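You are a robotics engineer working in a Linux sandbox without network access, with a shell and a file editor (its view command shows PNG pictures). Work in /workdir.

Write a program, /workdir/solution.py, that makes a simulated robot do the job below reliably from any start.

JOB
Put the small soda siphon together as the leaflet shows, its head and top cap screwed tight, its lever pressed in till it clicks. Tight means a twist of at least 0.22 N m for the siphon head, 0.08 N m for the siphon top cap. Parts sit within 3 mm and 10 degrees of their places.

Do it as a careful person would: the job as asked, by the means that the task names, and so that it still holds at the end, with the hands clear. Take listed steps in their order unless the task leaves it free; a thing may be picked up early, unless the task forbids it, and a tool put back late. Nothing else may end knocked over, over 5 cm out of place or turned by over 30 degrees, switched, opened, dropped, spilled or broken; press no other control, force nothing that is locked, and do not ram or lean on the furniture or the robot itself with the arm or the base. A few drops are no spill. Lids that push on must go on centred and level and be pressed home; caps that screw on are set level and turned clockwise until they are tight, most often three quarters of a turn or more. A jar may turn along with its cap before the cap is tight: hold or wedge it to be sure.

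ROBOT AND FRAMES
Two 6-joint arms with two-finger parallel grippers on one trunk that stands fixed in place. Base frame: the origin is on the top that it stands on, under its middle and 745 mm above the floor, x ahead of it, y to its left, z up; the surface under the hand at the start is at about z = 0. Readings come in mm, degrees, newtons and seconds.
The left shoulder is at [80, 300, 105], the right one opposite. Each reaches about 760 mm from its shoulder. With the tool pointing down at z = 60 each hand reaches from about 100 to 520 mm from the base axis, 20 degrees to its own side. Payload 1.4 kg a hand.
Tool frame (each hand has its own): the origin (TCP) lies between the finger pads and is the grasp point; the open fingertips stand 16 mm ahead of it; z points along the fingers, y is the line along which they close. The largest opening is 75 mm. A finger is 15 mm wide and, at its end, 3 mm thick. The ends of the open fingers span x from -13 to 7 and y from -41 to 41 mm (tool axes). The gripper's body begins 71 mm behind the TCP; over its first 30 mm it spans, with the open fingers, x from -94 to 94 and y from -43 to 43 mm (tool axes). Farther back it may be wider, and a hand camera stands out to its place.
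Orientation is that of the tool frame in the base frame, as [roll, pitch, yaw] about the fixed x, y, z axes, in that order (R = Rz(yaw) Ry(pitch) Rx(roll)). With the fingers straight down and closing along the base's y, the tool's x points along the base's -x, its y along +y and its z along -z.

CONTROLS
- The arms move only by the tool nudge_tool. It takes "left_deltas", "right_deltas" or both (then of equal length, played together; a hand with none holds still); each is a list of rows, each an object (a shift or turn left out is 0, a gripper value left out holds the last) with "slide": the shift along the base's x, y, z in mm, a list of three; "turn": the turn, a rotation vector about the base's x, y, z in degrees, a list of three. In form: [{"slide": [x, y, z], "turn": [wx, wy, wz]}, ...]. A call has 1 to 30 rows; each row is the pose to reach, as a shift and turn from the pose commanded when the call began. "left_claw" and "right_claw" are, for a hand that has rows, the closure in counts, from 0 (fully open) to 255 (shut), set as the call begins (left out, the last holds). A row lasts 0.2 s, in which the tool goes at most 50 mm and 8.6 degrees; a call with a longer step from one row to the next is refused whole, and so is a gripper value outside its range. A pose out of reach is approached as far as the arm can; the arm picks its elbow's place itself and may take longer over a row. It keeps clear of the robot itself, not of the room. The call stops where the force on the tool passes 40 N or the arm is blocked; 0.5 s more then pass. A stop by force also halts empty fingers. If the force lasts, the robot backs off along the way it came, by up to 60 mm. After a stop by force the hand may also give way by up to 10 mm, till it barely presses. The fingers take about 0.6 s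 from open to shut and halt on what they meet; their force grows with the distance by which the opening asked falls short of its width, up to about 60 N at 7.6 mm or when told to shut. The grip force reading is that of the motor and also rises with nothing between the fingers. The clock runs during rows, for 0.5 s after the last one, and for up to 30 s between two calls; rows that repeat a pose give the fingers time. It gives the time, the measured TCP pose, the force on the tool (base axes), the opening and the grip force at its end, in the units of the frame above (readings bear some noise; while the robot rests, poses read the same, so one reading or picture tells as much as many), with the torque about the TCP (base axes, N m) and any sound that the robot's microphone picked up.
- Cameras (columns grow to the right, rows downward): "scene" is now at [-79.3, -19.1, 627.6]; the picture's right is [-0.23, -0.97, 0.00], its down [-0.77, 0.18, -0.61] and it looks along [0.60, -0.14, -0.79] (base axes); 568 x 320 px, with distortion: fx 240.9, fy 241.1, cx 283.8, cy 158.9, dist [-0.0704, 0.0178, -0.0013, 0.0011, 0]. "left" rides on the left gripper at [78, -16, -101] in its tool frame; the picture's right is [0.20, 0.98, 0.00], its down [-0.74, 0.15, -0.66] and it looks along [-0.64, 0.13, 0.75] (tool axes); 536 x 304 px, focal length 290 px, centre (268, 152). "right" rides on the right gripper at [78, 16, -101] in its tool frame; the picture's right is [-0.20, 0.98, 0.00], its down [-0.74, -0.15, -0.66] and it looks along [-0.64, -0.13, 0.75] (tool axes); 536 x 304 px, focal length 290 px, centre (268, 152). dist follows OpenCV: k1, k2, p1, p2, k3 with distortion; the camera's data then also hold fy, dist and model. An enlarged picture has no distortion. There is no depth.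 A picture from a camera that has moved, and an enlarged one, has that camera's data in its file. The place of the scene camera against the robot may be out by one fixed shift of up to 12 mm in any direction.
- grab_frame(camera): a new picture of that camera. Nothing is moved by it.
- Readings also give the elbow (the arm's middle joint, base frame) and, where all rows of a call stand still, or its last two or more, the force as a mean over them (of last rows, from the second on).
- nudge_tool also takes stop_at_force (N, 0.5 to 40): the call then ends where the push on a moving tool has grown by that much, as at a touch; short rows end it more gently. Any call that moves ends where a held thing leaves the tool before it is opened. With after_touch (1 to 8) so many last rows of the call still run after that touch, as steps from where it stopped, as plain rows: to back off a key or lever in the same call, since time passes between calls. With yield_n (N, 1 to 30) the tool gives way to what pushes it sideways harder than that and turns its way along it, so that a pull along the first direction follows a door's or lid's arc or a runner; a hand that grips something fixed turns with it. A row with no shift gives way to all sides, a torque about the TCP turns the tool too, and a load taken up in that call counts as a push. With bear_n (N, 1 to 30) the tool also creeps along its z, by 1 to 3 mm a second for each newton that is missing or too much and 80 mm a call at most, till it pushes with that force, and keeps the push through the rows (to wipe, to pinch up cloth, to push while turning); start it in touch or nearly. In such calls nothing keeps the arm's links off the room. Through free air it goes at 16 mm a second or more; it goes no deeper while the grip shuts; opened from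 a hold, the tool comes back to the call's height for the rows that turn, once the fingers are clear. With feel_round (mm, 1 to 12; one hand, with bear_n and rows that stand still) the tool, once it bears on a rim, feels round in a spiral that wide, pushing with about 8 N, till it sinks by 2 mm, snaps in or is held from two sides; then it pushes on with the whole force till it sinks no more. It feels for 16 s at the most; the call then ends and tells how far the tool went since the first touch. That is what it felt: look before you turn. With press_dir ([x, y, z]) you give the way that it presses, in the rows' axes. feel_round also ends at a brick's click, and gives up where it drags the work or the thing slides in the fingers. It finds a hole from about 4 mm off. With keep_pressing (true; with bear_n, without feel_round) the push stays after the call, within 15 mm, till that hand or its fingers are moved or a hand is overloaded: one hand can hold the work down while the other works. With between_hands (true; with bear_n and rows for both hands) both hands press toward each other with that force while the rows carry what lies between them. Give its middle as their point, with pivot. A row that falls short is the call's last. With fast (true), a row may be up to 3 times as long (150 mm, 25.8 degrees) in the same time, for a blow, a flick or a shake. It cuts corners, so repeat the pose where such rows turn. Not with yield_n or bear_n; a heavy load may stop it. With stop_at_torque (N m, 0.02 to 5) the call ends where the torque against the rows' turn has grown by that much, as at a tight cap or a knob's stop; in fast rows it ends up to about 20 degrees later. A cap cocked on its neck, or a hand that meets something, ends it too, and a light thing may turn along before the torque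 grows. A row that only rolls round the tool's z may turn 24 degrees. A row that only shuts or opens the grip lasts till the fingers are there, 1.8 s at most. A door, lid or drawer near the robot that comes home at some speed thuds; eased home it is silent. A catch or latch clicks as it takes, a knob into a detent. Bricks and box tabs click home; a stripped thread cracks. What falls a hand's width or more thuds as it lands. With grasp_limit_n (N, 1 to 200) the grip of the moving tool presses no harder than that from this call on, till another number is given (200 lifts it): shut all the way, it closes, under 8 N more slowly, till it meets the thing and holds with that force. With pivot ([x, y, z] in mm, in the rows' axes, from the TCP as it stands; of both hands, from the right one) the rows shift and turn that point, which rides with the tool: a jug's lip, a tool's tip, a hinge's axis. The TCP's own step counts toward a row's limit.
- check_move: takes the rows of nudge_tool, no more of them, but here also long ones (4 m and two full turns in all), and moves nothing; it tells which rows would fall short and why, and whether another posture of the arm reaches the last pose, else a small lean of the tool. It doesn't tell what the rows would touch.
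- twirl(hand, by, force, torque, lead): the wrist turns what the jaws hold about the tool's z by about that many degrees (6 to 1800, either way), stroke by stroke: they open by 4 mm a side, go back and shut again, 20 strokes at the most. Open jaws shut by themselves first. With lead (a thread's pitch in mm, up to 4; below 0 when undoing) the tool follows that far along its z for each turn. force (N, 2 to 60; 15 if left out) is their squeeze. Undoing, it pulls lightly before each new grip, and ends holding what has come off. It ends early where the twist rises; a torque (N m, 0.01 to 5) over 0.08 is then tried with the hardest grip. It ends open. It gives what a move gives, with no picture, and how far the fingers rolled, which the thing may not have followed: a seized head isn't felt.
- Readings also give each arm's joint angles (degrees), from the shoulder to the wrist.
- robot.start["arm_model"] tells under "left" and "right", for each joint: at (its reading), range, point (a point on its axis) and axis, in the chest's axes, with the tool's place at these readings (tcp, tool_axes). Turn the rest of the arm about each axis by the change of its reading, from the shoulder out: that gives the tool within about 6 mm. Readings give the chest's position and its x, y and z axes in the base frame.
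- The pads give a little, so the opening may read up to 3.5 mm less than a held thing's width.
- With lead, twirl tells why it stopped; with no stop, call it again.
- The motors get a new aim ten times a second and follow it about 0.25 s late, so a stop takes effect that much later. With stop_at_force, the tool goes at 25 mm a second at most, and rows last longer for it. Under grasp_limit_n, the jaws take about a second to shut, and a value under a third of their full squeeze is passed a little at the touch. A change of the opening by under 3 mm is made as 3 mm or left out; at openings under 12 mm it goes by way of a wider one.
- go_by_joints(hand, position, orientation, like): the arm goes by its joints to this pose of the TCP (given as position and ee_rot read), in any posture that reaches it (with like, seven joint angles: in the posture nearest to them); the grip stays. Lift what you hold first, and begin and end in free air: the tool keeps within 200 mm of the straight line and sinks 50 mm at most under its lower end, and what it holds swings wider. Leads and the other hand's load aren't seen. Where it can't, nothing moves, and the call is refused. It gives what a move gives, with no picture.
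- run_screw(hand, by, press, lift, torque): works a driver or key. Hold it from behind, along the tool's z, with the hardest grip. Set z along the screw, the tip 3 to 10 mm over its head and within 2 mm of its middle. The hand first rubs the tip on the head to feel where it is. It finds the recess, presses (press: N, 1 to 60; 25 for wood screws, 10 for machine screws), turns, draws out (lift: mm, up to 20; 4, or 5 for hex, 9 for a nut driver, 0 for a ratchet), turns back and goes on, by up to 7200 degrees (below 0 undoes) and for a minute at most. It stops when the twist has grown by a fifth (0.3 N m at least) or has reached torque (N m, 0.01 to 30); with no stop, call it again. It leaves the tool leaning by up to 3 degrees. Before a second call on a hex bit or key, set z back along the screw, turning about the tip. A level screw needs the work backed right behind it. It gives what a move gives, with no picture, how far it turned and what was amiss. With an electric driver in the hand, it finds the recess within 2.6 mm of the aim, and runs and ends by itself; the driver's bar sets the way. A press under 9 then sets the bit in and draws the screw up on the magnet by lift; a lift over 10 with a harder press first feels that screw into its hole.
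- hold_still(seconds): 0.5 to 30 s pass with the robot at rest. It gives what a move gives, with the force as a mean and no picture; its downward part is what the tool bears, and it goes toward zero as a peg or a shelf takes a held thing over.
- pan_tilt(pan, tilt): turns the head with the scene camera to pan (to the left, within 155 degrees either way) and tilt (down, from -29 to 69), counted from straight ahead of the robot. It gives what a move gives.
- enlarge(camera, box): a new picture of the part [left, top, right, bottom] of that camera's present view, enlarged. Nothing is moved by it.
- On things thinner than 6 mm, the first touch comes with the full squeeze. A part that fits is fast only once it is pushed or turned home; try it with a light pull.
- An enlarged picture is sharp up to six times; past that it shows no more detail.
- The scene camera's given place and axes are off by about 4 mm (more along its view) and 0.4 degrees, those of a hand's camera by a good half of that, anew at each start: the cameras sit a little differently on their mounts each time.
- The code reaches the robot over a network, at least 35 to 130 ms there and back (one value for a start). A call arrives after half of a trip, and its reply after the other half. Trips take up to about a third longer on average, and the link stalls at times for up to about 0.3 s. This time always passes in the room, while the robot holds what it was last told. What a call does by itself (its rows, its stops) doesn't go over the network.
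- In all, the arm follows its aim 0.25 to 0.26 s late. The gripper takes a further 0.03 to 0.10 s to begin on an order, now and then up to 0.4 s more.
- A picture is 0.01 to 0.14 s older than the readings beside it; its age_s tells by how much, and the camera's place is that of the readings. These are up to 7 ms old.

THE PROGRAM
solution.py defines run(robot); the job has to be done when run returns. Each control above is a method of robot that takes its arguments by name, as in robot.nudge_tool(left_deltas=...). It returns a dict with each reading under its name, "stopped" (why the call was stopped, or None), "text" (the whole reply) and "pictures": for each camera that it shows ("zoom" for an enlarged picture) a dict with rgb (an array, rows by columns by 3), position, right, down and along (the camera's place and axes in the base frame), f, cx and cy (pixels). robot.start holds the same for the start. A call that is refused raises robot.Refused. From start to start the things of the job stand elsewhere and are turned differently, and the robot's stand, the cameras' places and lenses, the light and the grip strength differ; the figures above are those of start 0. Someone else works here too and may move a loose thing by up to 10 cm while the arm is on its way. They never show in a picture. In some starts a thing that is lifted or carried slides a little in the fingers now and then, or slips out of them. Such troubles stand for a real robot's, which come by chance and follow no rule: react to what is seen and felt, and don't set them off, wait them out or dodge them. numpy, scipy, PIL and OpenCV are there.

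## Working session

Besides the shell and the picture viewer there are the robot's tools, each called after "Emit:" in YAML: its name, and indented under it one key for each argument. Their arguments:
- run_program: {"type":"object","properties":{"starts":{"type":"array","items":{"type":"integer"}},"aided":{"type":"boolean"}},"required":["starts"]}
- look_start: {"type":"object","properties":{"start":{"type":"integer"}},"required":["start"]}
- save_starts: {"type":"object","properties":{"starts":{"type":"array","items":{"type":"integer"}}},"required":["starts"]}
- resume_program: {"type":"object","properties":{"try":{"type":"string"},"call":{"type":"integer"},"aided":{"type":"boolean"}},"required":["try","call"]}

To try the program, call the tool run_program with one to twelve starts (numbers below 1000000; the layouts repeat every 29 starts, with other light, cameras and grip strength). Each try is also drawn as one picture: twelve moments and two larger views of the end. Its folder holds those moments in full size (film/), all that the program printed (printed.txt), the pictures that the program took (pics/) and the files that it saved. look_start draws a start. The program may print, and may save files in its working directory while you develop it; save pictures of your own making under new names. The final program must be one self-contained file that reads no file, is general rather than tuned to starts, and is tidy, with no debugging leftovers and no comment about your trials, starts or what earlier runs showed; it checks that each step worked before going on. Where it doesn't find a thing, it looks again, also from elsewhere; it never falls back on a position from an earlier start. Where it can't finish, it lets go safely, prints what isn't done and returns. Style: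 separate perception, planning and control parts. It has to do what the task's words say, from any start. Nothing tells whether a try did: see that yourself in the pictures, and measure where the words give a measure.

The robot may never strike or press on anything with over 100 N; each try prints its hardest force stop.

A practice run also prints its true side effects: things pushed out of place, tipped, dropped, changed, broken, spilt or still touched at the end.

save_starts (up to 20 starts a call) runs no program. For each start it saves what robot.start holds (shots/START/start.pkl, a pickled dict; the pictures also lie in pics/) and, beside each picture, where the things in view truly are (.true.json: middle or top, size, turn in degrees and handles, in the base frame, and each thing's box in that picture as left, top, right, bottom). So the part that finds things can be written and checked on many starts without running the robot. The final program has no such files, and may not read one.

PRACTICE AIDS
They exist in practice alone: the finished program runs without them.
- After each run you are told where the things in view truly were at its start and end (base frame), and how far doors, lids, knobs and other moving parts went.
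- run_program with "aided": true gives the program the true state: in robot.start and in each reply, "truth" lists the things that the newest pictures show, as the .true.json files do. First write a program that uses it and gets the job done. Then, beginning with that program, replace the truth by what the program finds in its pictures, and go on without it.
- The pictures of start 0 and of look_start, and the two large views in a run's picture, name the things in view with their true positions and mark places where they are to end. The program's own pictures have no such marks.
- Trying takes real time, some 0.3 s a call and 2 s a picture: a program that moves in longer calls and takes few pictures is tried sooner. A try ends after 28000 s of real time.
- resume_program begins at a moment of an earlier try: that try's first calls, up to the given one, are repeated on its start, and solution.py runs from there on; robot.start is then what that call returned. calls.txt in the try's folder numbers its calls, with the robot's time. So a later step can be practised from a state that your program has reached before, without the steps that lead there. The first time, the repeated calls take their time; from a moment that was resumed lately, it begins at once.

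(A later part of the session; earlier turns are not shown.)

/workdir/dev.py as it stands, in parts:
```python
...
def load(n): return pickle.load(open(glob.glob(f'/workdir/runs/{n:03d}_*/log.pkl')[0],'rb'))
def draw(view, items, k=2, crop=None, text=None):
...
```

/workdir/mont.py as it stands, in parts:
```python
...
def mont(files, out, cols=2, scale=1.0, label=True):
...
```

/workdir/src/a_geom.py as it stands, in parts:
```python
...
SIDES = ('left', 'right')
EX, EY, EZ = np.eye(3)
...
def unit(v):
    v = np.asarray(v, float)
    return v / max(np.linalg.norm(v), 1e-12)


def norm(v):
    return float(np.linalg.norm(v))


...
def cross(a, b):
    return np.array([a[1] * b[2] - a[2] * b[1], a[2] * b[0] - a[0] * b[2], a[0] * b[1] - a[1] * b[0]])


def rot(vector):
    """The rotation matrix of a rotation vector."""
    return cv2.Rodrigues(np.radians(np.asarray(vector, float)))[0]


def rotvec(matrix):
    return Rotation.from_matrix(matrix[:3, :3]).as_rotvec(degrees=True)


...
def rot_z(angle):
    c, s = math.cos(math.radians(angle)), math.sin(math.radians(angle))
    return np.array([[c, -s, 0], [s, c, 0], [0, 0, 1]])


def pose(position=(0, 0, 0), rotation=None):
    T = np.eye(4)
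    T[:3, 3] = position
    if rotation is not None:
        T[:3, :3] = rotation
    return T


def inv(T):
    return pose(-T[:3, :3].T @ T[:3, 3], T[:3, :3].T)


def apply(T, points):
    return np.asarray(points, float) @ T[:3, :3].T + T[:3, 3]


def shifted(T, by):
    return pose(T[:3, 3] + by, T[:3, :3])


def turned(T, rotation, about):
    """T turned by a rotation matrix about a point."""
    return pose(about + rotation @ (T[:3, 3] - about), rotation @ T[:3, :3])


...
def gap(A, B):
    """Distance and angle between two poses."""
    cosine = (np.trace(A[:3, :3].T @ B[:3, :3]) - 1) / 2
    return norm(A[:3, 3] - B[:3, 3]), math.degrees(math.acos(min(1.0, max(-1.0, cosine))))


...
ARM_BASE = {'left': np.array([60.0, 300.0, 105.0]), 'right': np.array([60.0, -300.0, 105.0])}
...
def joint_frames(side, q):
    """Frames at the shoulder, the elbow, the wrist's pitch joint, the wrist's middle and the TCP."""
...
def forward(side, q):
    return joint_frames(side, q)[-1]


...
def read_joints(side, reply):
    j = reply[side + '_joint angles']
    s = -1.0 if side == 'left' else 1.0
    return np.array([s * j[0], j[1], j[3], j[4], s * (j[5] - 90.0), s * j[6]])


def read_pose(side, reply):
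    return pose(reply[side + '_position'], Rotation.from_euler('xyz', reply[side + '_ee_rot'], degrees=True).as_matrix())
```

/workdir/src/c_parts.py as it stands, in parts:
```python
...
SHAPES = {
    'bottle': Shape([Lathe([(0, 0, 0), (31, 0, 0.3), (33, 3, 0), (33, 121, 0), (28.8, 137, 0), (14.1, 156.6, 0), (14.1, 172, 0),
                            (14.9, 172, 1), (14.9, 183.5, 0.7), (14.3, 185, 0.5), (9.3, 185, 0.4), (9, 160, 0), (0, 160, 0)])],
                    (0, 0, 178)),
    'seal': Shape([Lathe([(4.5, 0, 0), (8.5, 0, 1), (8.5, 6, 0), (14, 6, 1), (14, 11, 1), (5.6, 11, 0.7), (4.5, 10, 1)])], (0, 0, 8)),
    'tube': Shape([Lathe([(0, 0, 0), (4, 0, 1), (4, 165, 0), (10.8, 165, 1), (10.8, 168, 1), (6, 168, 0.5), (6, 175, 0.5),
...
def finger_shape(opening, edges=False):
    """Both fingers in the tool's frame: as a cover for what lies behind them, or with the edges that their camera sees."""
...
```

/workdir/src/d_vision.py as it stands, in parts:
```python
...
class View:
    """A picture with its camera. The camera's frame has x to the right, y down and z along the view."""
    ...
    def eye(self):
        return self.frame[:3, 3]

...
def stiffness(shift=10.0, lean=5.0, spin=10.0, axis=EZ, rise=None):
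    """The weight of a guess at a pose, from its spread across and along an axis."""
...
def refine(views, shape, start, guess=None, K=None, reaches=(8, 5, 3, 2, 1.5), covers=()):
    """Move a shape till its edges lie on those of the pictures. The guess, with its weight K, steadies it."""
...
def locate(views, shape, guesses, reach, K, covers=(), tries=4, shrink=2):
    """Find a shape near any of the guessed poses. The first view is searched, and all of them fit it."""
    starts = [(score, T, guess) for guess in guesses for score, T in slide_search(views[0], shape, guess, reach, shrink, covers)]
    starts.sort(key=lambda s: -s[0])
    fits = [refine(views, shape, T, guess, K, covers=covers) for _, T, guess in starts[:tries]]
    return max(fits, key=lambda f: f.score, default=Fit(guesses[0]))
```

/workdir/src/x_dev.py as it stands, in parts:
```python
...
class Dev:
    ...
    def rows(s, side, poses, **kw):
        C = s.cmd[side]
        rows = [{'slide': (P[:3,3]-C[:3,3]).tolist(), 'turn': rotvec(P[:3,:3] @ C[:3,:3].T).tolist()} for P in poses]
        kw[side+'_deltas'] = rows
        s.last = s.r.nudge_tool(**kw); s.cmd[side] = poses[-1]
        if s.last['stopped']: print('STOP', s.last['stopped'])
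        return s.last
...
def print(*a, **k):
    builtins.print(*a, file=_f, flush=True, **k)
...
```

```bash
cd /workdir; cat src/x_dev.py exp.py dev.py mont.py
```

```text
import pickle, os
np.set_printoptions(precision=2, suppress=True, linewidth=200)
class Dev:
    def __init__(s, robot):
        s.r = robot; s.last = robot.start; s.log = []
        s.cmd = {k: read_pose(k, robot.start) for k in SIDES}
    def T(s, side): return read_pose(side, s.last)
    def rows(s, side, poses, **kw):
        C = s.cmd[side]
        rows = [{'slide': (P[:3,3]-C[:3,3]).tolist(), 'turn': rotvec(P[:3,:3] @ C[:3,:3].T).tolist()} for P in poses]
        kw[side+'_deltas'] = rows
        s.last = s.r.nudge_tool(**kw); s.cmd[side] = poses[-1]
        if s.last['stopped']: print('STOP', s.last['stopped'])
        return s.last
    def line(s, side, T, mm=30, deg=7, extra=0, **kw):
        C = s.cmd[side]; d, a = gap(C, T); n = max(1, math.ceil(d/mm), math.ceil(a/deg))
        P = [blend(C, T, (i+1)/n) for i in range(n)] + [T]*extra
        for i in range(0, len(P), 24): s.rows(side, P[i:i+24], **kw)
    def joint(s, side, T):
        q0 = inverse(side, s.cmd[side]); q1 = inverse(side, T)
        print('joint', q1)
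        n = 2
        while True:
            P = [forward(side, q0+(q1-q0)*i/n) for i in range(n+1)]
            if all(gap(P[i],P[i+1])[0] < 40 and gap(P[i],P[i+1])[1] < 8 for i in range(n)): break
            n += 1
        P = P[1:]
        for i in range(0, len(P), 20): s.rows(side, P[i:i+20])
    def err(s, side, tag=''):
        T = s.T(side); C = s.cmd[side]
        qc = inverse(side, C)
        print(tag, 't', s.last['clock'], 'pos', T[:3,3], 'dp', T[:3,3]-C[:3,3], 'dr', rotvec(T[:3,:3] @ C[:3,:3].T), 'dq', (read_joints(side, s.last)-qc) if qc is not None else None, 'F', s.last[side+'_contact_force'], s.last[side+'_wrist_torque'], 'w', s.last[side+'_grip_width'], s.last[side+'_grip_force'])
    def keep(s, tag, r):
        for k, p in r['pictures'].items():
            s.log.append(dict(tag=tag, cam=k, pic=p, state={k: v for k, v in s.last.items() if k not in ('pictures', 'text')}))
        return next(iter(r['pictures'].values()))
    def grab(s, cam, tag=''): return s.keep(tag, s.r.grab_frame(camera=cam))
    def zoom(s, cam, box, tag=''): return s.keep(tag+':'+cam, s.r.enlarge(camera=cam, box=[int(b) for b in box]))
    def save(s): pickle.dump(s.log, open('log.pkl', 'wb'))
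    def absolute(s, side, T):
        s.last = s.r.go_by_joints(hand=side, position=T[:3,3].tolist(), orientation=Rotation.from_matrix(T[:3,:3]).as_euler('xyz', degrees=True).tolist())
        s.cmd[side] = T
def proj(p, X):
    v = np.asarray(X, float) - p['position']
    z = v @ p['along']
    return np.stack([p['cx'] + p['f']*(v @ p['right'])/z, p['cy'] + p['f']*(v @ p['down'])/z], -1)
def box_at(p, uv, k):
    h, w = p['rgb'].shape[:2]; bw, bh = w/k, h/k
    x = min(max(uv[0]-bw/2, 0), w-bw); y = min(max(uv[1]-bh/2, 0), h-bh)
    return [round(x), round(y), round(x+bw), round(y+bh)]
import builtins
_f = open('out.txt', 'w')
def print(*a, **k):
    builtins.print(*a, file=_f, flush=True, **k)
def truth_obstacles(T, wallx):
    O = [(Planes([0,0,1,0]), 0, True), (Planes([-1,0,0,wallx]), 10, True)] + [(t,5,True) for t in TRUNK]
    for n,t in T.items():
        c=t['centre']; s=t['size']
        if 'leaflet' in n or 'box' in n:
            b=box(-s[0]/2,s[0]/2,-s[1]/2,s[1]/2,-50,s[2]); O.append((Planes(b.planes,pose((c[0],c[1],0),rot_z(t['yaw']))),0,True))
        else: O.append((Column(c,max(s[:2])/2,t['foot_top_z'][1]),0,True))
    return O
def dev_follow(d, side, path, **kw):
    Q=np.vstack([between_joints(a,b,5)[1:] for a,b in zip(path,path[1:])])
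    F=[forward(side,q) for q in Q]; P=[]; last=forward(side,path[0]); d.cmd[side]=last
    for i,T in enumerate(F):
        if i==len(F)-1 or gap(last,F[i+1])[0]>35 or gap(last,F[i+1])[1]>8: P.append(T); last=T
    for i in range(0,len(P),20): d.rows(side,P[i:i+20],**kw)
def run(robot):
    d = Dev(robot); rng=np.random.default_rng(1)
    T={t['name']:t for t in robot.start['truth']}
    for side in SIDES:
        C=d.T(side); d.line(side,pose(C[:3,3]+(0,0,50),C[:3,:3])); d.line(side,pose(C[:3,3]*(1,1,0)+(0,0,280),hand_rotation(0,36)))
    d.joint('left',pose((150,560,300),hand_rotation(70,45)))
    for pan in (25,-25):
        r=robot.pan_tilt(pan=pan,tilt=55); p=robot.grab_frame(camera='scene'); T.update({t['name']:t for t in p['truth']})
    O=truth_obstacles(T,660); print(list(T))
    names={'cap':'siphon top cap','plunger':'valve plunger','bottle':'small siphon bottle','seal':'neck seal','lever':'siphon lever'}
    for side,count in (('right',45),('left',30)):
        o=other(side); C,r=arm_balls(o,read_joints(o,d.last),hand_balls(o,75))
        sp=Space(side,hand_balls(side,75),O+[(Balls(C[0],r),10,True),(BASE_COLUMN[o],5,True)])
        n=0
        while n<count:
            name=rng.choice(['cap','plunger','bottle','bottle','seal'])
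            if names[name] not in T: continue
            X=np.array(T[names[name]]['centre'],float); X[2]=SHAPES[name].middle[2]
            yaw=heading(X-ARM_BASE[side])+rng.uniform(-100,100); R=hand_rotation(yaw,rng.uniform(0,45)); back=rng.uniform(55,70)
            G=pose(X-R[:,2]*back*.7+EZ*back*.3,R); q=inverse(side,G)
            if joint_margin(q)<6 or sp.clearance(q)[0]<18: continue
            t=time.time(); path=plan_path(sp,read_joints(side,d.last),q,25); print('plan',time.time()-t,None if path is None else len(path))
            if path is None: continue
            dev_follow(d,side,path); prev=read_joints(side,d.last); d.rows(side,[d.cmd[side]]); d.err(side,name)
            if gap(d.T(side),G)[1]>3: print(d.last['text'][:300])
            p=View(robot.start['pictures'][side]); V=View(robot.start['pictures'][side], d.T(side)@inv(read_pose(side,robot.start))@p.frame)
            d.zoom(side,box_at(robot.start['pictures'][side],V.project(X),2.2),name); d.log[-1].update(X=X,came=path[-1]-path[-2],side=side,name=name); n+=1
        home=inverse(side,pose((300,-300 if side=='right' else 300,330),hand_rotation(0,60)))
        path=plan_path(sp,read_joints(side,d.last),home,25); dev_follow(d,side,path)
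        for c in (0,215):
            d.rows(side,[d.cmd[side]],**{side+'_claw':c}); d.grab(side,'own'); d.zoom(side,[134,50,402,202],'own')
        d.rows(side,[d.cmd[side]],**{side+'_claw':0})
    d.save()
import pickle, glob, sys
for _f in ('a_geom','b_shapes','c_parts','d_vision'):
    try: exec(open(f'/workdir/src/{_f}.py').read())
    except FileNotFoundError: pass
from mont import mont
from scipy.optimize import least_squares
np.set_printoptions(precision=2,suppress=True,linewidth=200)
def load(n): return pickle.load(open(glob.glob(f'/workdir/runs/{n:03d}_*/log.pkl')[0],'rb'))
def draw(view, items, k=2, crop=None, text=None):
    im=cv2.resize(view.rgb[...,::-1],None,fx=k,fy=k,interpolation=cv2.INTER_CUBIC)
    allp=[]
    for it in items:
        shape,T=it[:2]
        e=Edges(view,shape,T,spacing=4,covers=it[2] if len(it)>2 else ())
        if not len(e): continue
        at,_=e.pixels(T); allp.append(at)
        for p in at: cv2.circle(im,tuple(int(v) for v in np.round(((p+.5)*k-.5)*16)),12,(0,255,0),-1,cv2.LINE_AA,4)
    if crop and allp:
        P=np.vstack(allp); c=(P.min(0)+P.max(0))/2*k
        im=cv2.getRectSubPix(im,(crop[0],crop[1]),(float(round(c[0]))+.5,float(round(c[1]))+.5))
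    if text: cv2.putText(im,text,(3,14),cv2.FONT_HERSHEY_SIMPLEX,0.45,(0,255,255),1)
    return im
def shape_fit(make, params, free, obs, reaches=(6,4,3,2,1.5,1.5), verbose=True):
    """obs: list of [views, T, covers]; optimise the shape's parameters and all poses"""
    params=dict(params)
    for reach in reaches:
        sh=make(**params); data=[]
        for o in obs:
            cov=o[2] if len(o)>2 else ()
            o[1]=refine(o[0],sh,o[1],K=stiffness(30,10,10),reaches=(reach,),covers=cov).T
        # numeric derivative: nearest raw edge point correspondences via same sampling
        Js=[];rs=[];ws=[]
        for i,o in enumerate(obs):
            cov=o[2] if len(o)>2 else ()
            for v in o[0]:
                e=Edges(v,sh,o[1],spacing=3,covers=cov)
                if len(e)<4: continue
                tg,n,cl=e.search(o[1],reach); T=o[1]
                at=v.project(apply(T,e.points)); miss=((tg-at)*n).sum(1)
                J=np.zeros((len(e),len(free)+6*len(obs)))
                eye=apply(inv(T),v.eye); step=max(3/v.scale(apply(T,sh.middle)),.25)
                from scipy.spatial import cKDTree
                def raw(s):
                    f=[x for so in s.solids for x in so.edges(eye,step)]+[_segment(a,b,step) for a,b in s.lines]
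                    return np.concatenate([x[0] for x in f])
                P0=raw(sh); idx=cKDTree(P0).query(e.points)[1]
                for k,name in enumerate(free):
                    for eps in (1e-3,-1e-3):
                        P1=raw(make(**{**params,name:params[name]+eps}))
                        if len(P1)==len(P0):
                            J[:,k]=((v.project(apply(T,P1[idx]))-at)*n).sum(1)/eps; break
                world=apply(T,e.points); mid=apply(T,sh.middle)
                push=np.stack([((v.project(world+.01*d)-at)*n).sum(1)*100 for d in np.eye(3)],1)
                J[:,len(free)+6*i:len(free)+6*i+6]=np.c_[push,np.radians(np.cross(world-mid,push))]
                Js.append(J);rs.append(miss);ws.append(e.weights*cl/(1+(miss/(.4*reach))**2)**2)
        J=np.vstack(Js);r=np.concatenate(rs);w=np.concatenate(ws)
        H=(J.T*w)@J+np.eye(J.shape[1])*0.05; d=np.linalg.solve(H,J.T@(w*r))
        for k,name in enumerate(free): params[name]+=d[k]
        for i,o in enumerate(obs):
            s=d[len(free)+6*i:len(free)+6*i+6]; o[1]=shifted(turned(o[1],rot(s[3:]),apply(o[1],sh.middle)),s[:3])
    sd=np.sqrt(np.diag(np.linalg.inv(H)))*.5
    if verbose: print(' '.join(f'{n}={params[n]:.2f}({sd[k]:.2f})' for k,n in enumerate(free)), 'rms %.2f'%np.sqrt((w*r*r).sum()/w.sum()))
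    return params
import sys, cv2, numpy as np
def mont(files, out, cols=2, scale=1.0, label=True):
    ims=[cv2.imread(f) if isinstance(f,str) else f for f in files]
    h=max(i.shape[0] for i in ims); w=max(i.shape[1] for i in ims)
    rows=(len(ims)+cols-1)//cols
    M=np.zeros((rows*h,cols*w,3),np.uint8)
    for k,i in enumerate(ims):
        r,c=divmod(k,cols); M[r*h:r*h+i.shape[0],c*w:c*w+i.shape[1]]=i
        if label and isinstance(files[k],str):
            cv2.putText(M,'/'.join(files[k].split('/')[-3:]).replace('pics/',''),(c*w+3,r*h+12),cv2.FONT_HERSHEY_SIMPLEX,0.4,(0,255,255),1)
    if scale!=1: M=cv2.resize(M,None,fx=scale,fy=scale,interpolation=cv2.INTER_CUBIC if scale>1 else cv2.INTER_AREA)
    cv2.imwrite(out,M)
if __name__=='__main__':
    mont(sys.argv[4:],sys.argv[1],int(sys.argv[2]),float(sys.argv[3]))
```

View /workdir/start0/pics/000_scene.png

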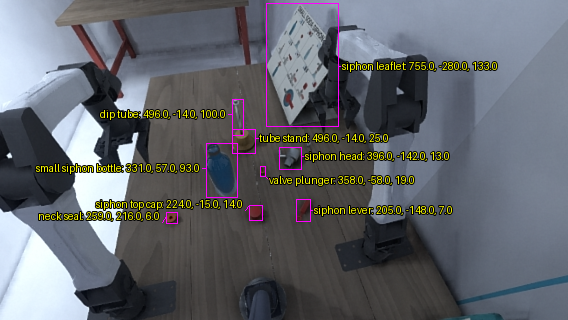

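```bash
cd /workdir; cat m4.py m5.py; ls tmp; cat shots/15/pics/*scene*.true.json | head -80; head -c 1500 runs/007_start15/out.txt
```

```text
exec(open('dev.py').read())
import inspect
def defaults(f): return {k:v.default for k,v in inspect.signature(f).parameters.items()}
L=load(6)
def flines(w,t0=2.5,zt=15,xb=-6,xf=6,y0=0.3,tm=6.5,zm=-11,ye=2.5,xe=-62,te=24,ze=-56,t2=25,z2=-64,yf=4,xg=6):
    out=[]
    for s in (-1,1):
        h=w/2
        out+=[[(xf,s*(h+t0),zt),(xf+(xg-xf)*.35,s*(h+tm),zm)],[(xf+(xg-xf)*.35,s*(h+tm),zm),(xg,s*(h+te),ze)],[(xg,s*(h+te),ze),(xg,s*(h+t2),z2)],
              [(xf,s*(h+y0),zt),(xg,s*(h+yf),z2)],[(xf,s*(h+y0),zt),(xb,s*h,zt)],[(xb,s*h,zt),(xe,s*(h+ye),-43)],[(xg,s*(h+yf),z2),(xg,s*(h+t2),z2)],[(xf,s*(h+y0),zt),(xf,s*(h+t0),zt)]]
    return np.array(out,float)
NS=[8,14,3,18,4,14,6,2]*2
def pts(w,P):
    Ls=flines(w,**P); p=[];t=[];k=[]
    for i,((a,b),n) in enumerate(zip(Ls,NS)):
        u=(np.arange(n)+.5)/n; p.append(a+u[:,None]*(b-a)); t.append(np.tile(unit(b-a),(n,1))); k+= [i]*n
    return np.vstack(p),np.vstack(t),np.array(k)
obs=[]
for s in range(20):
    st=pickle.load(open(f'shots/{s}/start.pkl','rb'))
    for side in SIDES:
        v=View(st['pictures'][side]); v.frame=inv(read_pose(side,st))@v.frame; obs.append(dict(side=side,views=[(v,st[side+'_grip_width'])],T=np.eye(4)))
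vs=[]
for l in L:
    if l['tag'].startswith('own') and '255' not in l['tag']:
        v=View(l['pic']); v.frame=inv(read_pose('right',l['state']))@v.frame; vs.append((v,l['state']['right_grip_width']))
obs.append(dict(side='right',views=vs,T=np.eye(4)))
P=defaults(flines); P.pop('w'); free=list(P); P0=dict(P)
def edges(v,w,side):
    e=Edges.__new__(Edges); p,t,k=pts(w,P); e.view=v
    eye=v.eye; sgn=np.where(k<8,-1,1); kk=k%8
    keep=v.holds(v.project(p))&(v.project(p)[:,1]<(v.centre[1]+v.f[0]*.38))
    keep&=~(np.isin(kk,(4,5))&(sgn*eye[1]>w/2-2))
    e.points,e.tangents,e.weights=p[keep],t[keep],np.where(np.isin(kk,(3,6)),.3,1.)[keep]
    return e,keep
for it,reach in enumerate((12,10,8,6,5,4,3,3,2,2,1.5,1.5)):
    n=len(free)+6*len(obs); H=np.zeros((n,n)); g=np.zeros(n); ss=sw=0
    for i,o in enumerate(obs):
        T=o['T']; sl=slice(len(free)+6*i,len(free)+6*i+6); eye=o['views'][0][0].eye
        for v,w in o['views']:
            e,keep=edges(v,w,o['side']); tg,nn,cl=e.search(T,reach*v.f[0]/290)
            world=apply(T,e.points); at=v.project(world); miss=((tg-at)*nn).sum(1)
            J=np.zeros((len(e),n))
            for k,name in enumerate(free): J[:,k]=((v.project(apply(T,pts(w,{**P,name:P[name]+.01})[0][keep]))-at)*nn).sum(1)*100
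            push=np.stack([((v.project(world+.01*d)-at)*nn).sum(1)*100 for d in np.eye(3)],1)
            J[:,sl]=np.c_[push,np.radians(np.cross(world-eye,push))]
            wt=e.weights*cl/(1+(miss/(.4*reach))**2)**2/(.3+.2*reach)**2
            H+=(J.T*wt)@J; g+=J.T@(wt*miss); ss+=(wt*miss**2).sum(); sw+=wt.sum()
        K=np.diag([1/1.5**2]*3+[1/.25**2]*3); H[sl,sl]+=K; g[sl]-=K@np.r_[apply(T,eye)-eye,rotvec(T)]
    for k,name in enumerate(free): H[k,k]+=.5; g[k]-=.5*(P[name]-P0[name])
    d=np.linalg.solve(H,g)
    for k,name in enumerate(free): P[name]+=d[k]
    for i,o in enumerate(obs):
        s=d[len(free)+6*i:len(free)+6*i+6]; eye=o['views'][0][0].eye; o['T']=shifted(turned(o['T'],rot(s[3:]),apply(o['T'],eye)),s[:3])
print({k:round(float(x),2) for k,x in P.items()},(ss/sw)**.5)
for side in SIDES:
    D=np.array([np.r_[o['T'][:3,3],rotvec(o['T'])] for o in obs if o['side']==side]); print(side,D.mean(0),D.std(0),np.abs(D).max(0))
    G=np.array([o['views'][0][0].eye for o in obs if o['side']==side]); E=np.array([apply(inv(o['T']),o['views'][0][0].eye) for o in obs if o['side']==side]); print(' given',G.mean(0),G.std(0),'fitted',E.mean(0),E.std(0))
ims=[]
for o,j in ((obs[-1],0),(obs[-1],3),(obs[-1],7),(obs[6],0)):
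    v,w=o['views'][j]; e,_=edges(v,w,o['side']); im=cv2.resize(np.clip(255*(v.rgb/255.)**.55,0,255).astype(np.uint8)[...,::-1],None,fx=1.4,fy=1.4)
    for p in e.pixels(o['T'])[0]: cv2.circle(im,tuple(int(x) for x in ((p+.5)*1.4-.5)*16),20,(0,255,0),-1,cv2.LINE_AA,4)
    ims.append(im)
mont(ims,'tmp/a.png',2)
exec(open('dev.py').read()); exec(open('src/e_collide.py').read())
ims=[]
def overlay(v,st,k):
    im=cv2.resize(v.rgb[...,::-1],None,fx=k,fy=k,interpolation=cv2.INTER_CUBIC)
    for side in SIDES:
        C,r=arm_balls(side,read_joints(side,st),hand_balls(st[side+'_grip_width']))
        for c,rr in zip(C[0],r):
            if v.depth(c)>50: cv2.circle(im,tuple(int(x) for x in (v.project(c)+.5)*k),int(rr*v.scale(c)*k),(0,255,0),1,cv2.LINE_AA)
    return im
for s in (1,12):
    st=pickle.load(open(f'shots/{s}/start.pkl','rb')); ims.append(overlay(View(st['pictures']['scene']),st,1.45))
for l in [l for l in load(6) if l['tag'].startswith('grip') and ':' in l['tag']][0::2]: ims.append(overlay(View(l['pic']),l['state'],1.45))
mont(ims,'tmp/a.png',2)
a.png
b.png
c.png
{"time_s": 0.0, "things": [{"name": "small siphon bottle", "centre": [478.0, -17.0, 93.0], "size": [66.0, 66.0, 185.0], "yaw": -20.0, "tilt": 0, "foot_top_z": [0.0, 185.0], "box": [245, 96, 268, 148]}, {"name": "neck seal", "centre": [219.0, 100.0, 6.0], "size": [28.0, 28.0, 11.0], "yaw": -179.0, "tilt": 0, "foot_top_z": [0.0, 11.0], "box": [222, 208, 231, 218]}, {"name": "dip tube", "centre": [407.0, 160.0, 100.0], "size": [22.0, 22.0, 176.0], "yaw": -113.0, "tilt": 0, "foot_top_z": [12.0, 188.0], "box": [186, 121, 205, 156]}, {"name": "valve plunger", "centre": [174.0, -135.0, 19.0], "size": [14.0, 14.0, 38.0], "yaw": 61.0, "tilt": 0, "foot_top_z": [0.0, 38.0], "box": [309, 210, 315, 219]}, {"name": "siphon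 head", "centre": [132.0, 83.0, 15.0], "size": [79.0, 40.0, 59.0], "yaw": 166.0, "tilt": 89, "foot_top_z": [-16.0, 45.0], "box": [218, 229, 246, 258]}, {"name": "siphon lever", "centre": [349.0, -91.0, 7.0], "size": [67.0, 14.0, 14.0], "yaw": 28.0, "tilt": 0, "foot_top_z": [0.0, 14.0], "box": [278, 158, 293, 176]}, {"name": "siphon top cap", "centre": [517.0, -291.0, 14.0], "size": [34.0, 34.0, 28.0], "yaw": -64.0, "tilt": 0, "foot_top_z": [0.0, 28.0], "box": [326, 117, 335, 128]}, {"name": "tube stand", "centre": [407.0, 160.0, 25.0], "size": [80.0, 80.0, 50.0], "yaw": -113.0, "tilt": 0, "foot_top_z": [0.0, 50.0], "box": [194, 149, 220, 175]}, {"name": "siphon leaflet", "centre": [599.0, 345.0, 133.0], "size": [420.0, 193.0, 265.0], "yaw": -90.0, "tilt": 0, "foot_top_z": [0.0, 265.0], "box": [56, 48, 216, 155]}, {"name": "bicarbonate box", "centre": [655.0, -570.0, 85.0], "size": [100.0, 60.0, 170.0], "yaw": -100.0, "tilt": 0, "foot_top_z": [0.0, 170.0], "box": [371, 69, 390, 98]}]}joint [ 71.32 -19.57  87.6   66.97   0.93   0.93]
['small siphon bottle', 'neck seal', 'dip tube', 'valve plunger', 'siphon head', 'siphon lever', 'siphon top cap', 'tube stand', 'siphon leaflet', 'bicarbonate box', 'valve spring']
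plan 0.008572816848754883 2
plunger t 15.3 pos [ 175.  -136.1   81.7] dp [ 1.42 -0.19  0.41] dr [ 0.19 -0.2  -0.48] dq [-0.28 -0.09 -0.09 -0.09  0.08  0.09] F [1.2, 1.0, 0.6] [-0.03, -0.03, -0.03] w 75.0 0.0
plan 0.0024268627166748047 2
plunger t 18.7 pos [ 163.1 -134.1   80. ] dp [-1.43  0.25 -0.27] dr [-0.09  0.11  0.73] dq [ 0.33  0.03  0.    0.04 -0.04 -0.38] F [1.3, 1.6, 1.3] [-0.01, -0.01, 0.04] w 75.0 0.0
plan 0.006220102310180664 2
cap t 22.5 pos [ 481.6 -290.9   69.2] dp [-1.58 -0.98 -0.51] dr [ 0.29  0.12 -0.69] dq [-0.16 -0.23  0.3   0.1   0.22  0.63] F [-1.3, -0.1, 0.2] [-0.01, 0.03, -0.06] w 75.0 0.0
plan 0.03922414779663086 7
plunger t 26.7 pos [ 181.4 -150.5   70.9] dp [4.34 1.3  0.43] dr [ 0.34  0.06 -0.12] dq [-0.83  0.9  -0.61 -0.21 -0.46 -0.73] F [1.1, 0.1, 1.3] [0.01, 0.0, -0.05] w 75.0 0.1
plan 0.04570889472961426 5
cap t 30.5 pos [ 489.8 -303.9   68.6] dp [-4.03 -1.69 -1.49] dr [-0.15  0.31  0.67] dq [-0.29 -0.36  0.56  0.38 -0.34 -1.04] F [-2.6, 1.1, -0.1] [0.01, 0.0, 0.04] w 75.0 0.0
plan 0.0074427127838134766 2
plunger t 34.5 pos [ 148.7 -135.4   70.3] dp [1.35 3.05 1.86] dr [ 0.31  0.03 -0.13] dq [-0.37  0.42 -0.64 -0.35 -0.07 -0.34] F [0.5, 1.0, 0.4] [-0.01, 0.08, 0.02] w 75.0 0.0
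plan 0.007881402969360352 2
bottle t 38.4
```

```bash
cd /workdir; cat > m6.py <<'EOF'
exec(open('dev.py').read())
out={}
for s in (15,10,13):
    L=pickle.load(open(f'runs/007_start{s}/log.pkl','rb')); ims=[]; rows=[]
    for side in SIDES:
        own=[l for l in L if l['tag'].startswith('own') and (l['cam']==side or l['tag'].endswith(side))]
        # hand-eye from fingers
        T=np.eye(4); vs=[]
        for l in own:
            v=View(l['pic']); v.frame=inv(read_pose(side,l['state']))@v.frame; vs.append((v,l['state'][side+'_grip_width']))
        for v,w in vs:
            sh=finger_shape(w,True); sh.middle=v.eye
            f=refine([v],sh,np.eye(4),K=stiffness(2.5,.25,.25),reaches=(12,8,5,3,2,1.5))
            print(s,side,w,round(v.f[0]),f.T[:3,3],rotvec(f.T),round(f.score,2),np.sqrt(np.diag(f.covariance)))
    for l in L:
        if 'X' not in l: continue
        side=l['side']; v=View(l['pic']); Tt=read_pose(side,l['state'])
        v.covers=[(finger_shape(75),Tt)]
        sh=SHAPES[l['name']]; G=pose(l['X']-sh.middle)
        f=locate([v],sh,[G],30,stiffness(20,4,1))
        rows.append(dict(side=side,name=l['name'],X=l['X'],fit=f.T,cov=f.covariance,score=f.score,count=f.count,q=read_joints(side,l['state']),T=Tt,cam=v.frame,came=l['came'],state=l['state']))
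        ims.append(draw(v,[(sh,f.T)],1,(200,200),f"{side[0]} {f.score:.2f}"))
    out[s]=rows; mont(ims,f'tmp/cal{s}.png',10,.8)
pickle.dump(out,open('tmp/cal.pkl','wb'))
EOF
python3 m6.py
```

```text
15 left 75.0 290 [ 2.24  1.61 -0.33] [-0.03  0.01 -0.2 ] 0.91 [0.14 0.36 0.14 0.07 0.07 0.13]
15 left 75.0 580 [ 2.44  1.6  -0.01] [ 0.08  0.33 -0.13] 0.82 [0.16 0.36 0.13 0.08 0.08 0.12]
15 left 12.0 290 [ 2.38  1.64 -0.77] [-0.01  0.11 -0.04] 0.91 [0.29 0.39 0.28 0.07 0.12 0.23]
15 left 12.0 580 [0.28 1.47 1.43] [0.   0.   0.02] 0.54 [0.66 0.4  0.82 0.1  0.21 0.24]
15 right 75.0 290 [-2.99  0.37  0.75] [ 0.16 -0.28 -0.06] 0.91 [0.15 0.37 0.14 0.08 0.08 0.14]
15 right 75.0 580 [-2.9   0.39  1.54] [0.14 0.1  0.03] 0.86 [0.15 0.33 0.13 0.08 0.08 0.12]
15 right 12.0 290 [-2.73  0.21  0.82] [ 0.05 -0.03 -0.05] 0.91 [0.3  0.39 0.3  0.07 0.12 0.23]
15 right 12.0 580 [-1.46  0.47 -0.79] [ 0.04 -0.01 -0.03] 0.98 [0.43 0.38 0.35 0.06 0.12 0.22]
10 left 75.2 290 [-3.05 -1.43  0.65] [-0.14 -0.15 -0.01] 0.92 [0.14 0.35 0.14 0.07 0.08 0.13]
10 left 75.2 580 [-2.83 -1.42  0.79] [-0.04  0.11  0.08] 0.83 [0.15 0.36 0.13 0.08 0.08 0.13]
10 left 11.6 290 [-2.89 -1.48  0.04] [-0.05 -0.08  0.05] 0.92 [0.29 0.39 0.3  0.07 0.12 0.23]
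10 left 11.6 580 [-1.84 -1.68 -1.34] [-0.04 -0.07  0.03] 0.99 [0.45 0.39 0.35 0.06 0.13 0.22]
10 right 75.2 290 [ 0.43  3.38 -0.51] [ 0.1  -0.22  0.21] 0.92 [0.14 0.36 0.14 0.08 0.07 0.13]
10 right 75.2 580 [-2.31  0.93  5.27] [ 0.11  0.24 -0.43] 0.49 [0.21 0.43 0.33 0.14 0.12 0.14]
10 right 11.2 290 [-6.    0.99  7.39] [-0.06  0.01 -0.01] 0.53 [0.33 0.41 0.51 0.12 0.19 0.24]
10 right 11.2 580 [-6.8   0.21  6.97] [-0.34 -0.17  0.06] 0.48 [0.76 0.45 0.88 0.12 0.19 0.24]
13 left 75.1 290 [-2.51 -1.12 -2.04] [-0.18 -0.28 -0.  ] 0.92 [0.14 0.34 0.14 0.07 0.08 0.13]
13 left 75.1 580 [-2.32 -1.13 -1.79] [-0.08  0.01  0.05] 0.83 [0.16 0.36 0.13 0.08 0.08 0.13]
13 left 12.2 290 [-2.11 -0.85 -2.25] [-0.05 -0.1   0.02] 0.92 [0.29 0.39 0.28 0.07 0.12 0.23]
13 left 12.2 580 [-1.02 -1.08 -3.63] [-0.02 -0.07  0.  ] 0.99 [0.45 0.39 0.33 0.06 0.14 0.22]
13 right 75.1 290 [-4.44 -0.55  1.9 ] [0.08 0.07 0.03] 0.92 [0.16 0.35 0.15 0.07 0.08 0.13]
13 right 75.1 580 [-4.25 -0.52  1.98] [0.02 0.3  0.01] 0.82 [0.16 0.36 0.12 0.08 0.08 0.13]
13 right 11.9 290 [-3.58 -0.21  0.9 ] [-0.01  0.16 -0.07] 0.91 [0.32 0.38 0.31 0.07 0.13 0.23]
13 right 11.9 580 [-2.18  0.12 -1.31] [ 0.01  0.03 -0.02] 0.99 [0.45 0.39 0.36 0.06 0.13 0.22]
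```

View /workdir/tmp/cal15.png

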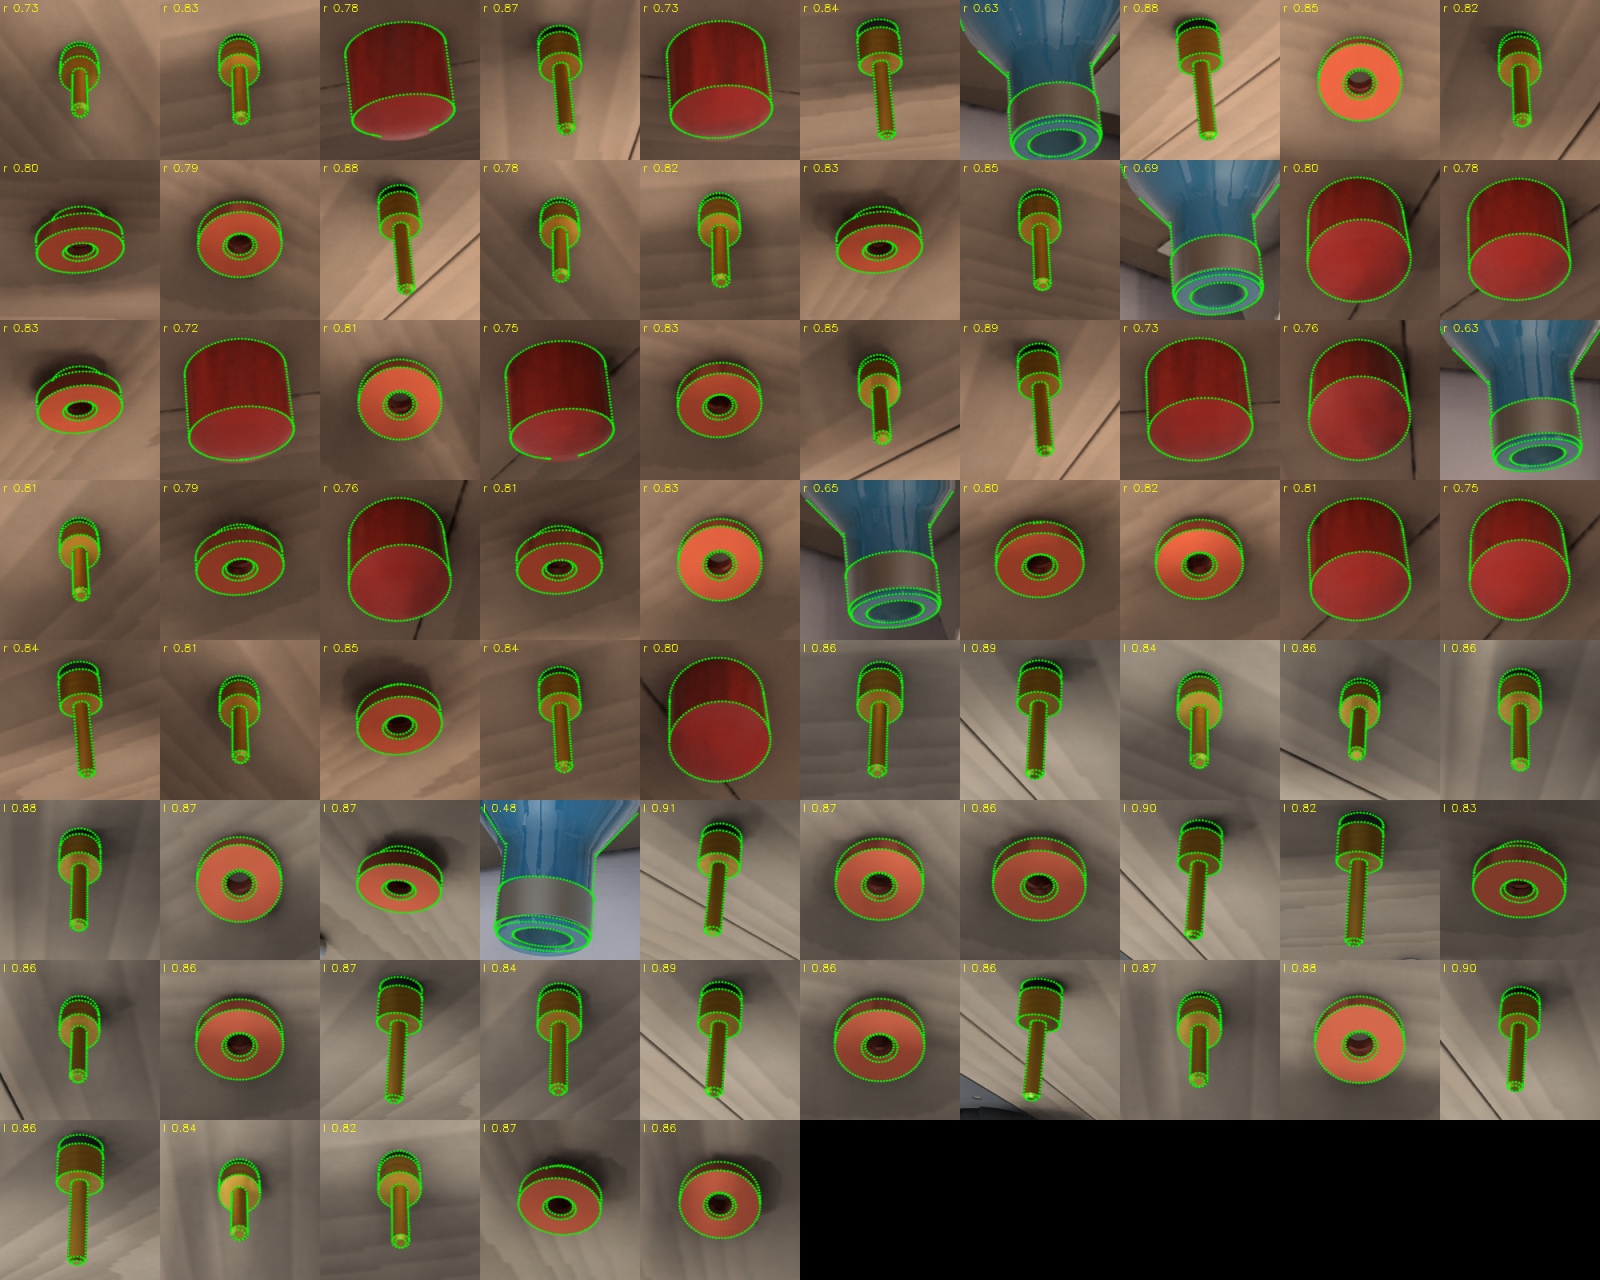

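```bash
cd /workdir; cat > m7.py <<'EOF'
exec(open('dev.py').read())
D=pickle.load(open('tmp/cal.pkl','rb'))
def gravity(side,q):
    # unit torques from point masses along the links
    F=joint_frames(side,q); sw=rot_z(q[0])
    axes=[EZ,sw[:,1],sw[:,1],sw[:,1],F[2][:3,0],F[4][:3,2]]; pts=[ARM_BASE[side],F[0][:3,3],F[1][:3,3],F[2][:3,3],F[3][:3,3],F[3][:3,3]]
    masses=[(1,apply(F[0],(0,0,132)),1.47),(2,apply(F[1],(-55,0,125)),.98),(3,apply(F[2],(-50,0,50)),.47),(4,apply(F[3],(0,0,0)),.40),(5,apply(F[4],(-35,0,-85)),.80)]
    return np.array([sum(axes[j]@cross(p-pts[j],-EZ*9.81*m)/1000 for k,p,m in masses if k>=j) for j in range(6)])
names=['cap','plunger','bottle','seal']
def fit(s,side,use,verbose=True):
    R=[r for r in D[s] if r['side']==side and r['score']>.58 and gap(r['fit'],pose(r['X']-SHAPES[r['name']].middle))[0]<35]
    for r in R: r['g']=gravity(side,r['q'])
    sizes=dict(off=(6,3.),comp=(6,1.),back=(6,1.),gsign=(6,1.),eye=(3,3.),eyer=(3,.3),scale=(4,.02),xy=(8,.3),base=(3,5.),baser=(3,1.),gain=(6,.02),sin=(12,1.),links=(6,2.))
    keys=[k for k in sizes if k in use]; sd=np.concatenate([np.full(sizes[k][0],sizes[k][1]) for k in keys])
    def un(x):
        P={k:np.zeros(sizes[k][0]) for k in sizes}; i=0
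        for k in keys: P[k]=x[i:i+sizes[k][0]]; i+=sizes[k][0]
        return P
    def miss(x):
        P=un(x); out=[]
        for r in R:
            q=r['q']+P['off']+P['comp']*r['g']+P['back']*np.sign(r['came'])+P['gsign']*np.tanh(r['g']/.03)+P['gain']*r['q']+P['sin'][:6]*np.sin(np.radians(r['q']))+P['sin'][6:]*np.cos(np.radians(r['q']))
            Tt=forward(side,q)@inv(forward(side,r['q']))@r['T']
            Tt=shifted(turned(Tt,rot(P['baser']),ARM_BASE[side]),P['base'])
            C=inv(r['T'])@r['cam']; C=shifted(turned(C,rot(P['eyer']),C[:3,3]),P['eye'])
            i=names.index(r['name']); sh=SHAPES[r['name']]
            seen=inv(r['cam'])@r['fit']; m=apply(seen,sh.middle)*(1+P['scale'][i])
            X=r['X']+np.r_[P['xy'][2*i:2*i+2],0]
            W=inv(Tt@C); e=apply(W,X)-m; a=np.degrees(W[:3,2]-seen[:3,2])
            u=unit(m); e1=unit(cross(u,EY)); e2=cross(u,e1)
            out.append([e@e1,e@e2,e@u,a@e1,norm(a-(a@e1)*e1)*np.sign(a@cross(seen[:3,2],e1))])
        return np.array(out)
    Wt=np.array([1/.7,1/.7,1/1.2,1/.6,1/.9])
    res=least_squares(lambda x:np.r_[(miss(x)*Wt).ravel(),x/sd],np.zeros(len(sd)),loss='soft_l1',f_scale=2)
    M=miss(res.x); P=un(res.x)
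    print(s,side,len(R),use[4:],'rms',np.sqrt((M**2).mean(0)),'cost %.0f'%res.cost)
    if verbose:
        for k in keys: print('    ',k,P[k]*(100 if k in('scale','gain') else 1))
    return R,M
if __name__=='__main__':
  for s in D:
    for side in SIDES:
        b=['eye','eyer','scale','xy']
        for extra in (['off'],['off','comp'],['off','back'],['off','gsign'],['off','comp','back','gsign'],['off','comp','back','gsign','base','baser']):
            fit(s,side,b+extra,len(extra)==4)
EOF
time python3 m7.py
```

```text
15 left 29 ['off'] rms [0.72 0.72 0.87 0.32 0.91] cost 68
15 left 29 ['off', 'comp'] rms [0.67 0.51 0.96 0.26 0.87] cost 57
15 left 29 ['off', 'back'] rms [0.46 0.55 0.82 0.33 0.86] cost 49
15 left 29 ['off', 'gsign'] rms [0.62 0.69 0.9  0.32 0.88] cost 63
15 left 29 ['off', 'comp', 'back', 'gsign'] rms [0.39 0.39 0.86 0.25 0.84] cost 42
     off [-0.65  1.39 -1.25 -0.06 -3.39  3.  ]
     comp [ 0.    0.02  0.09  0.57 -0.1  -0.  ]
     back [-0.13 -0.05 -0.02 -0.   -0.03 -0.06]
     gsign [-0.    0.15 -0.14 -0.01  0.02 -0.01]
     eye [-4.34 -1.69 -2.64]
     eyer [-0.12  0.5   0.07]
     scale [ 0.   -0.35  0.    0.97]
     xy [ 0.    0.   -0.57  0.02 -0.   -0.    1.15  0.65]
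15 left 29 ['off', 'comp', 'back', 'gsign', 'base', 'baser'] rms [0.3  0.31 0.81 0.13 0.58] cost 23
15 right 45 ['off'] rms [0.88 1.21 1.5  0.34 0.77] cost 143
15 right 45 ['off', 'comp'] rms [0.84 1.17 1.44 0.34 0.8 ] cost 134
15 right 45 ['off', 'back'] rms [0.79 1.13 1.39 0.35 0.76] cost 129
15 right 45 ['off', 'gsign'] rms [0.83 1.22 1.49 0.34 0.76] cost 139
15 right 45 ['off', 'comp', 'back', 'gsign'] rms [0.65 1.07 1.28 0.34 0.78] cost 116
     off [ 0.26  0.15  0.71 -0.52 -0.12 -2.9 ]
     comp [-0.    0.02 -0.13  0.2   1.88 -0.  ]
     back [-0.12 -0.02 -0.01  0.04 -0.07 -0.17]
     gsign [ 0.    0.02  0.08  0.42 -0.16 -0.02]
     eye [ 0.42 -0.38  0.39]
     eyer [ 0.11  0.46 -0.03]
     scale [-2.32 -1.29 -2.33  0.79]
     xy [ 0.17  0.83  0.3  -0.44  0.3  -0.34 -0.08  0.2 ]
15 right 45 ['off', 'comp', 'back', 'gsign', 'base', 'baser'] rms [0.34 0.2  1.13 0.2  0.63] cost 42
10 left 26 ['off'] rms [1.04 1.19 0.97 0.45 0.67] cost 182
10 left 26 ['off', 'comp'] rms [0.84 1.24 1.03 0.49 0.68] cost 161
10 left 26 ['off', 'back'] rms [0.94 1.19 0.94 0.47 0.71] cost 169
10 left 26 ['off', 'gsign'] rms [0.88 1.2  0.97 0.44 0.68] cost 175
10 left 26 ['off', 'comp', 'back', 'gsign'] rms [0.68 1.11 1.02 0.51 0.76] cost 143
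     off [ 1.19  2.04 -2.57  3.25 -0.92  0.74]
     comp [-0.   -0.09  0.13  1.34 -0.19 -0.  ]
     back [-0.11 -0.16 -0.06  0.07 -0.05 -0.12]
     gsign [-0.    0.22 -0.26  0.13  0.06 -0.01]
     eye [3.54 2.46 4.51]
     eyer [ 0.32  0.5  -0.05]
     scale [-0.76 -2.68 -0.    1.34]
     xy [-0.51  4.97  0.1  -0.32 -0.    0.   -4.41 -3.82]
10 left 26 ['off', 'comp', 'back', 'gsign', 'base', 'baser'] rms [0.19 0.28 0.76 0.16 0.48] cost 19
10 right 45 ['off'] rms [0.86 0.96 0.96 0.38 0.7 ] cost 132
10 right 45 ['off', 'comp'] rms [0.75 0.9  0.69 0.27 0.52] cost 102
10 right 45 ['off', 'back'] rms [0.53 0.95 0.93 0.38 0.69] cost 115
10 right 45 ['off', 'gsign'] rms [0.86 0.96 0.95 0.38 0.7 ] cost 132
10 right 45 ['off', 'comp', 'back', 'gsign'] rms [0.48 0.85 0.66 0.28 0.51] cost 85
     off [-0.57 -1.12  3.51 -0.85 -1.92 -0.57]
     comp [ 0.    0.11 -0.43  0.33 -0.12  0.  ]
     back [-0.1  -0.05 -0.01 -0.04 -0.05  0.02]
     gsign [ 0.   -0.12  0.34 -0.09  0.1   0.11]
     eye [-1.72 -1.62  0.56]
     eyer [0.06 0.13 0.02]
     scale [-1.89 -1.09 -0.76  0.39]
     xy [-1.41  0.1  -0.16  0.68  2.59 -0.32  0.48  0.93]
10 right 45 ['off', 'comp', 'back', 'gsign', 'base', 'baser'] rms [0.24 0.2  0.63 0.19 0.56] cost 22
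13 left 29 ['off'] rms [0.95 1.41 0.98 0.64 0.59] cost 187
13 left 29 ['off', 'comp'] rms [0.63 0.5  0.78 0.4  0.45] cost 113
13 left 29 ['off', 'back'] rms [0.98 1.39 0.96 0.54 0.51] cost 162
13 left 29 ['off', 'gsign'] rms [0.74 1.51 0.97 0.63 0.57] cost 181
13 left 29 ['off', 'comp', 'back', 'gsign'] rms [0.61 0.46 0.72 0.4  0.44] cost 102
     off [ 1.02  3.78 -2.11  2.94 -1.48 -4.46]
     comp [-0.   -0.19  0.08  0.11 -1.53 -0.  ]
     back [-0.12 -0.01  0.   -0.01  0.   -0.19]
     gsign [ 0.    0.36 -0.22  0.15  0.03 -0.03]
     eye [-0.63  0.69  1.37]
     eyer [ 0.1   0.85 -0.04]
     scale [-1.45 -1.71 -0.   -0.52]
     xy [-0.91 -7.4  -0.37  0.07 -0.   -0.    0.12  2.73]
13 left 29 ['off', 'comp', 'back', 'gsign', 'base', 'baser'] rms [0.34 0.25 0.52 0.21 0.43] cost 21
13 right 45 ['off'] rms [0.68 0.85 0.85 0.5  0.91] cost 127
13 right 45 ['off', 'comp'] rms [0.64 0.85 0.79 0.32 0.66] cost 83
13 right 45 ['off', 'back'] rms [0.46 0.9  0.81 0.46 0.88] cost 113
13 right 45 ['off', 'gsign'] rms [0.67 0.85 0.85 0.5  0.91] cost 127
13 right 45 ['off', 'comp', 'back', 'gsign'] rms [0.47 0.82 0.73 0.32 0.64] cost 75
     off [-0.83 -0.94  0.54 -0.85 -1.99  0.12]
     comp [-0.    0.09  0.23 -0.92 -1.44  0.  ]
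     back [-0.07 -0.04 -0.02 -0.03 -0.03  0.02]
     gsign [-0.   -0.1   0.06 -0.09  0.03  0.11]
     eye [ 1.88  1.39 -5.47]
     eyer [ 0.02  0.31 -0.01]
     scale [-1.09 -2.34 -2.61 -2.09]
     xy [ 0.65  0.28  0.43  0.18 -0.54  0.88 -0.13 -0.08]
13 right 45 ['off', 'comp', 'back', 'gsign', 'base', 'baser'] rms [0.33 0.25 0.54 0.17 0.64] cost 27
real	1m54.245s
user	2m11.222s
sys	0m0.076s
```

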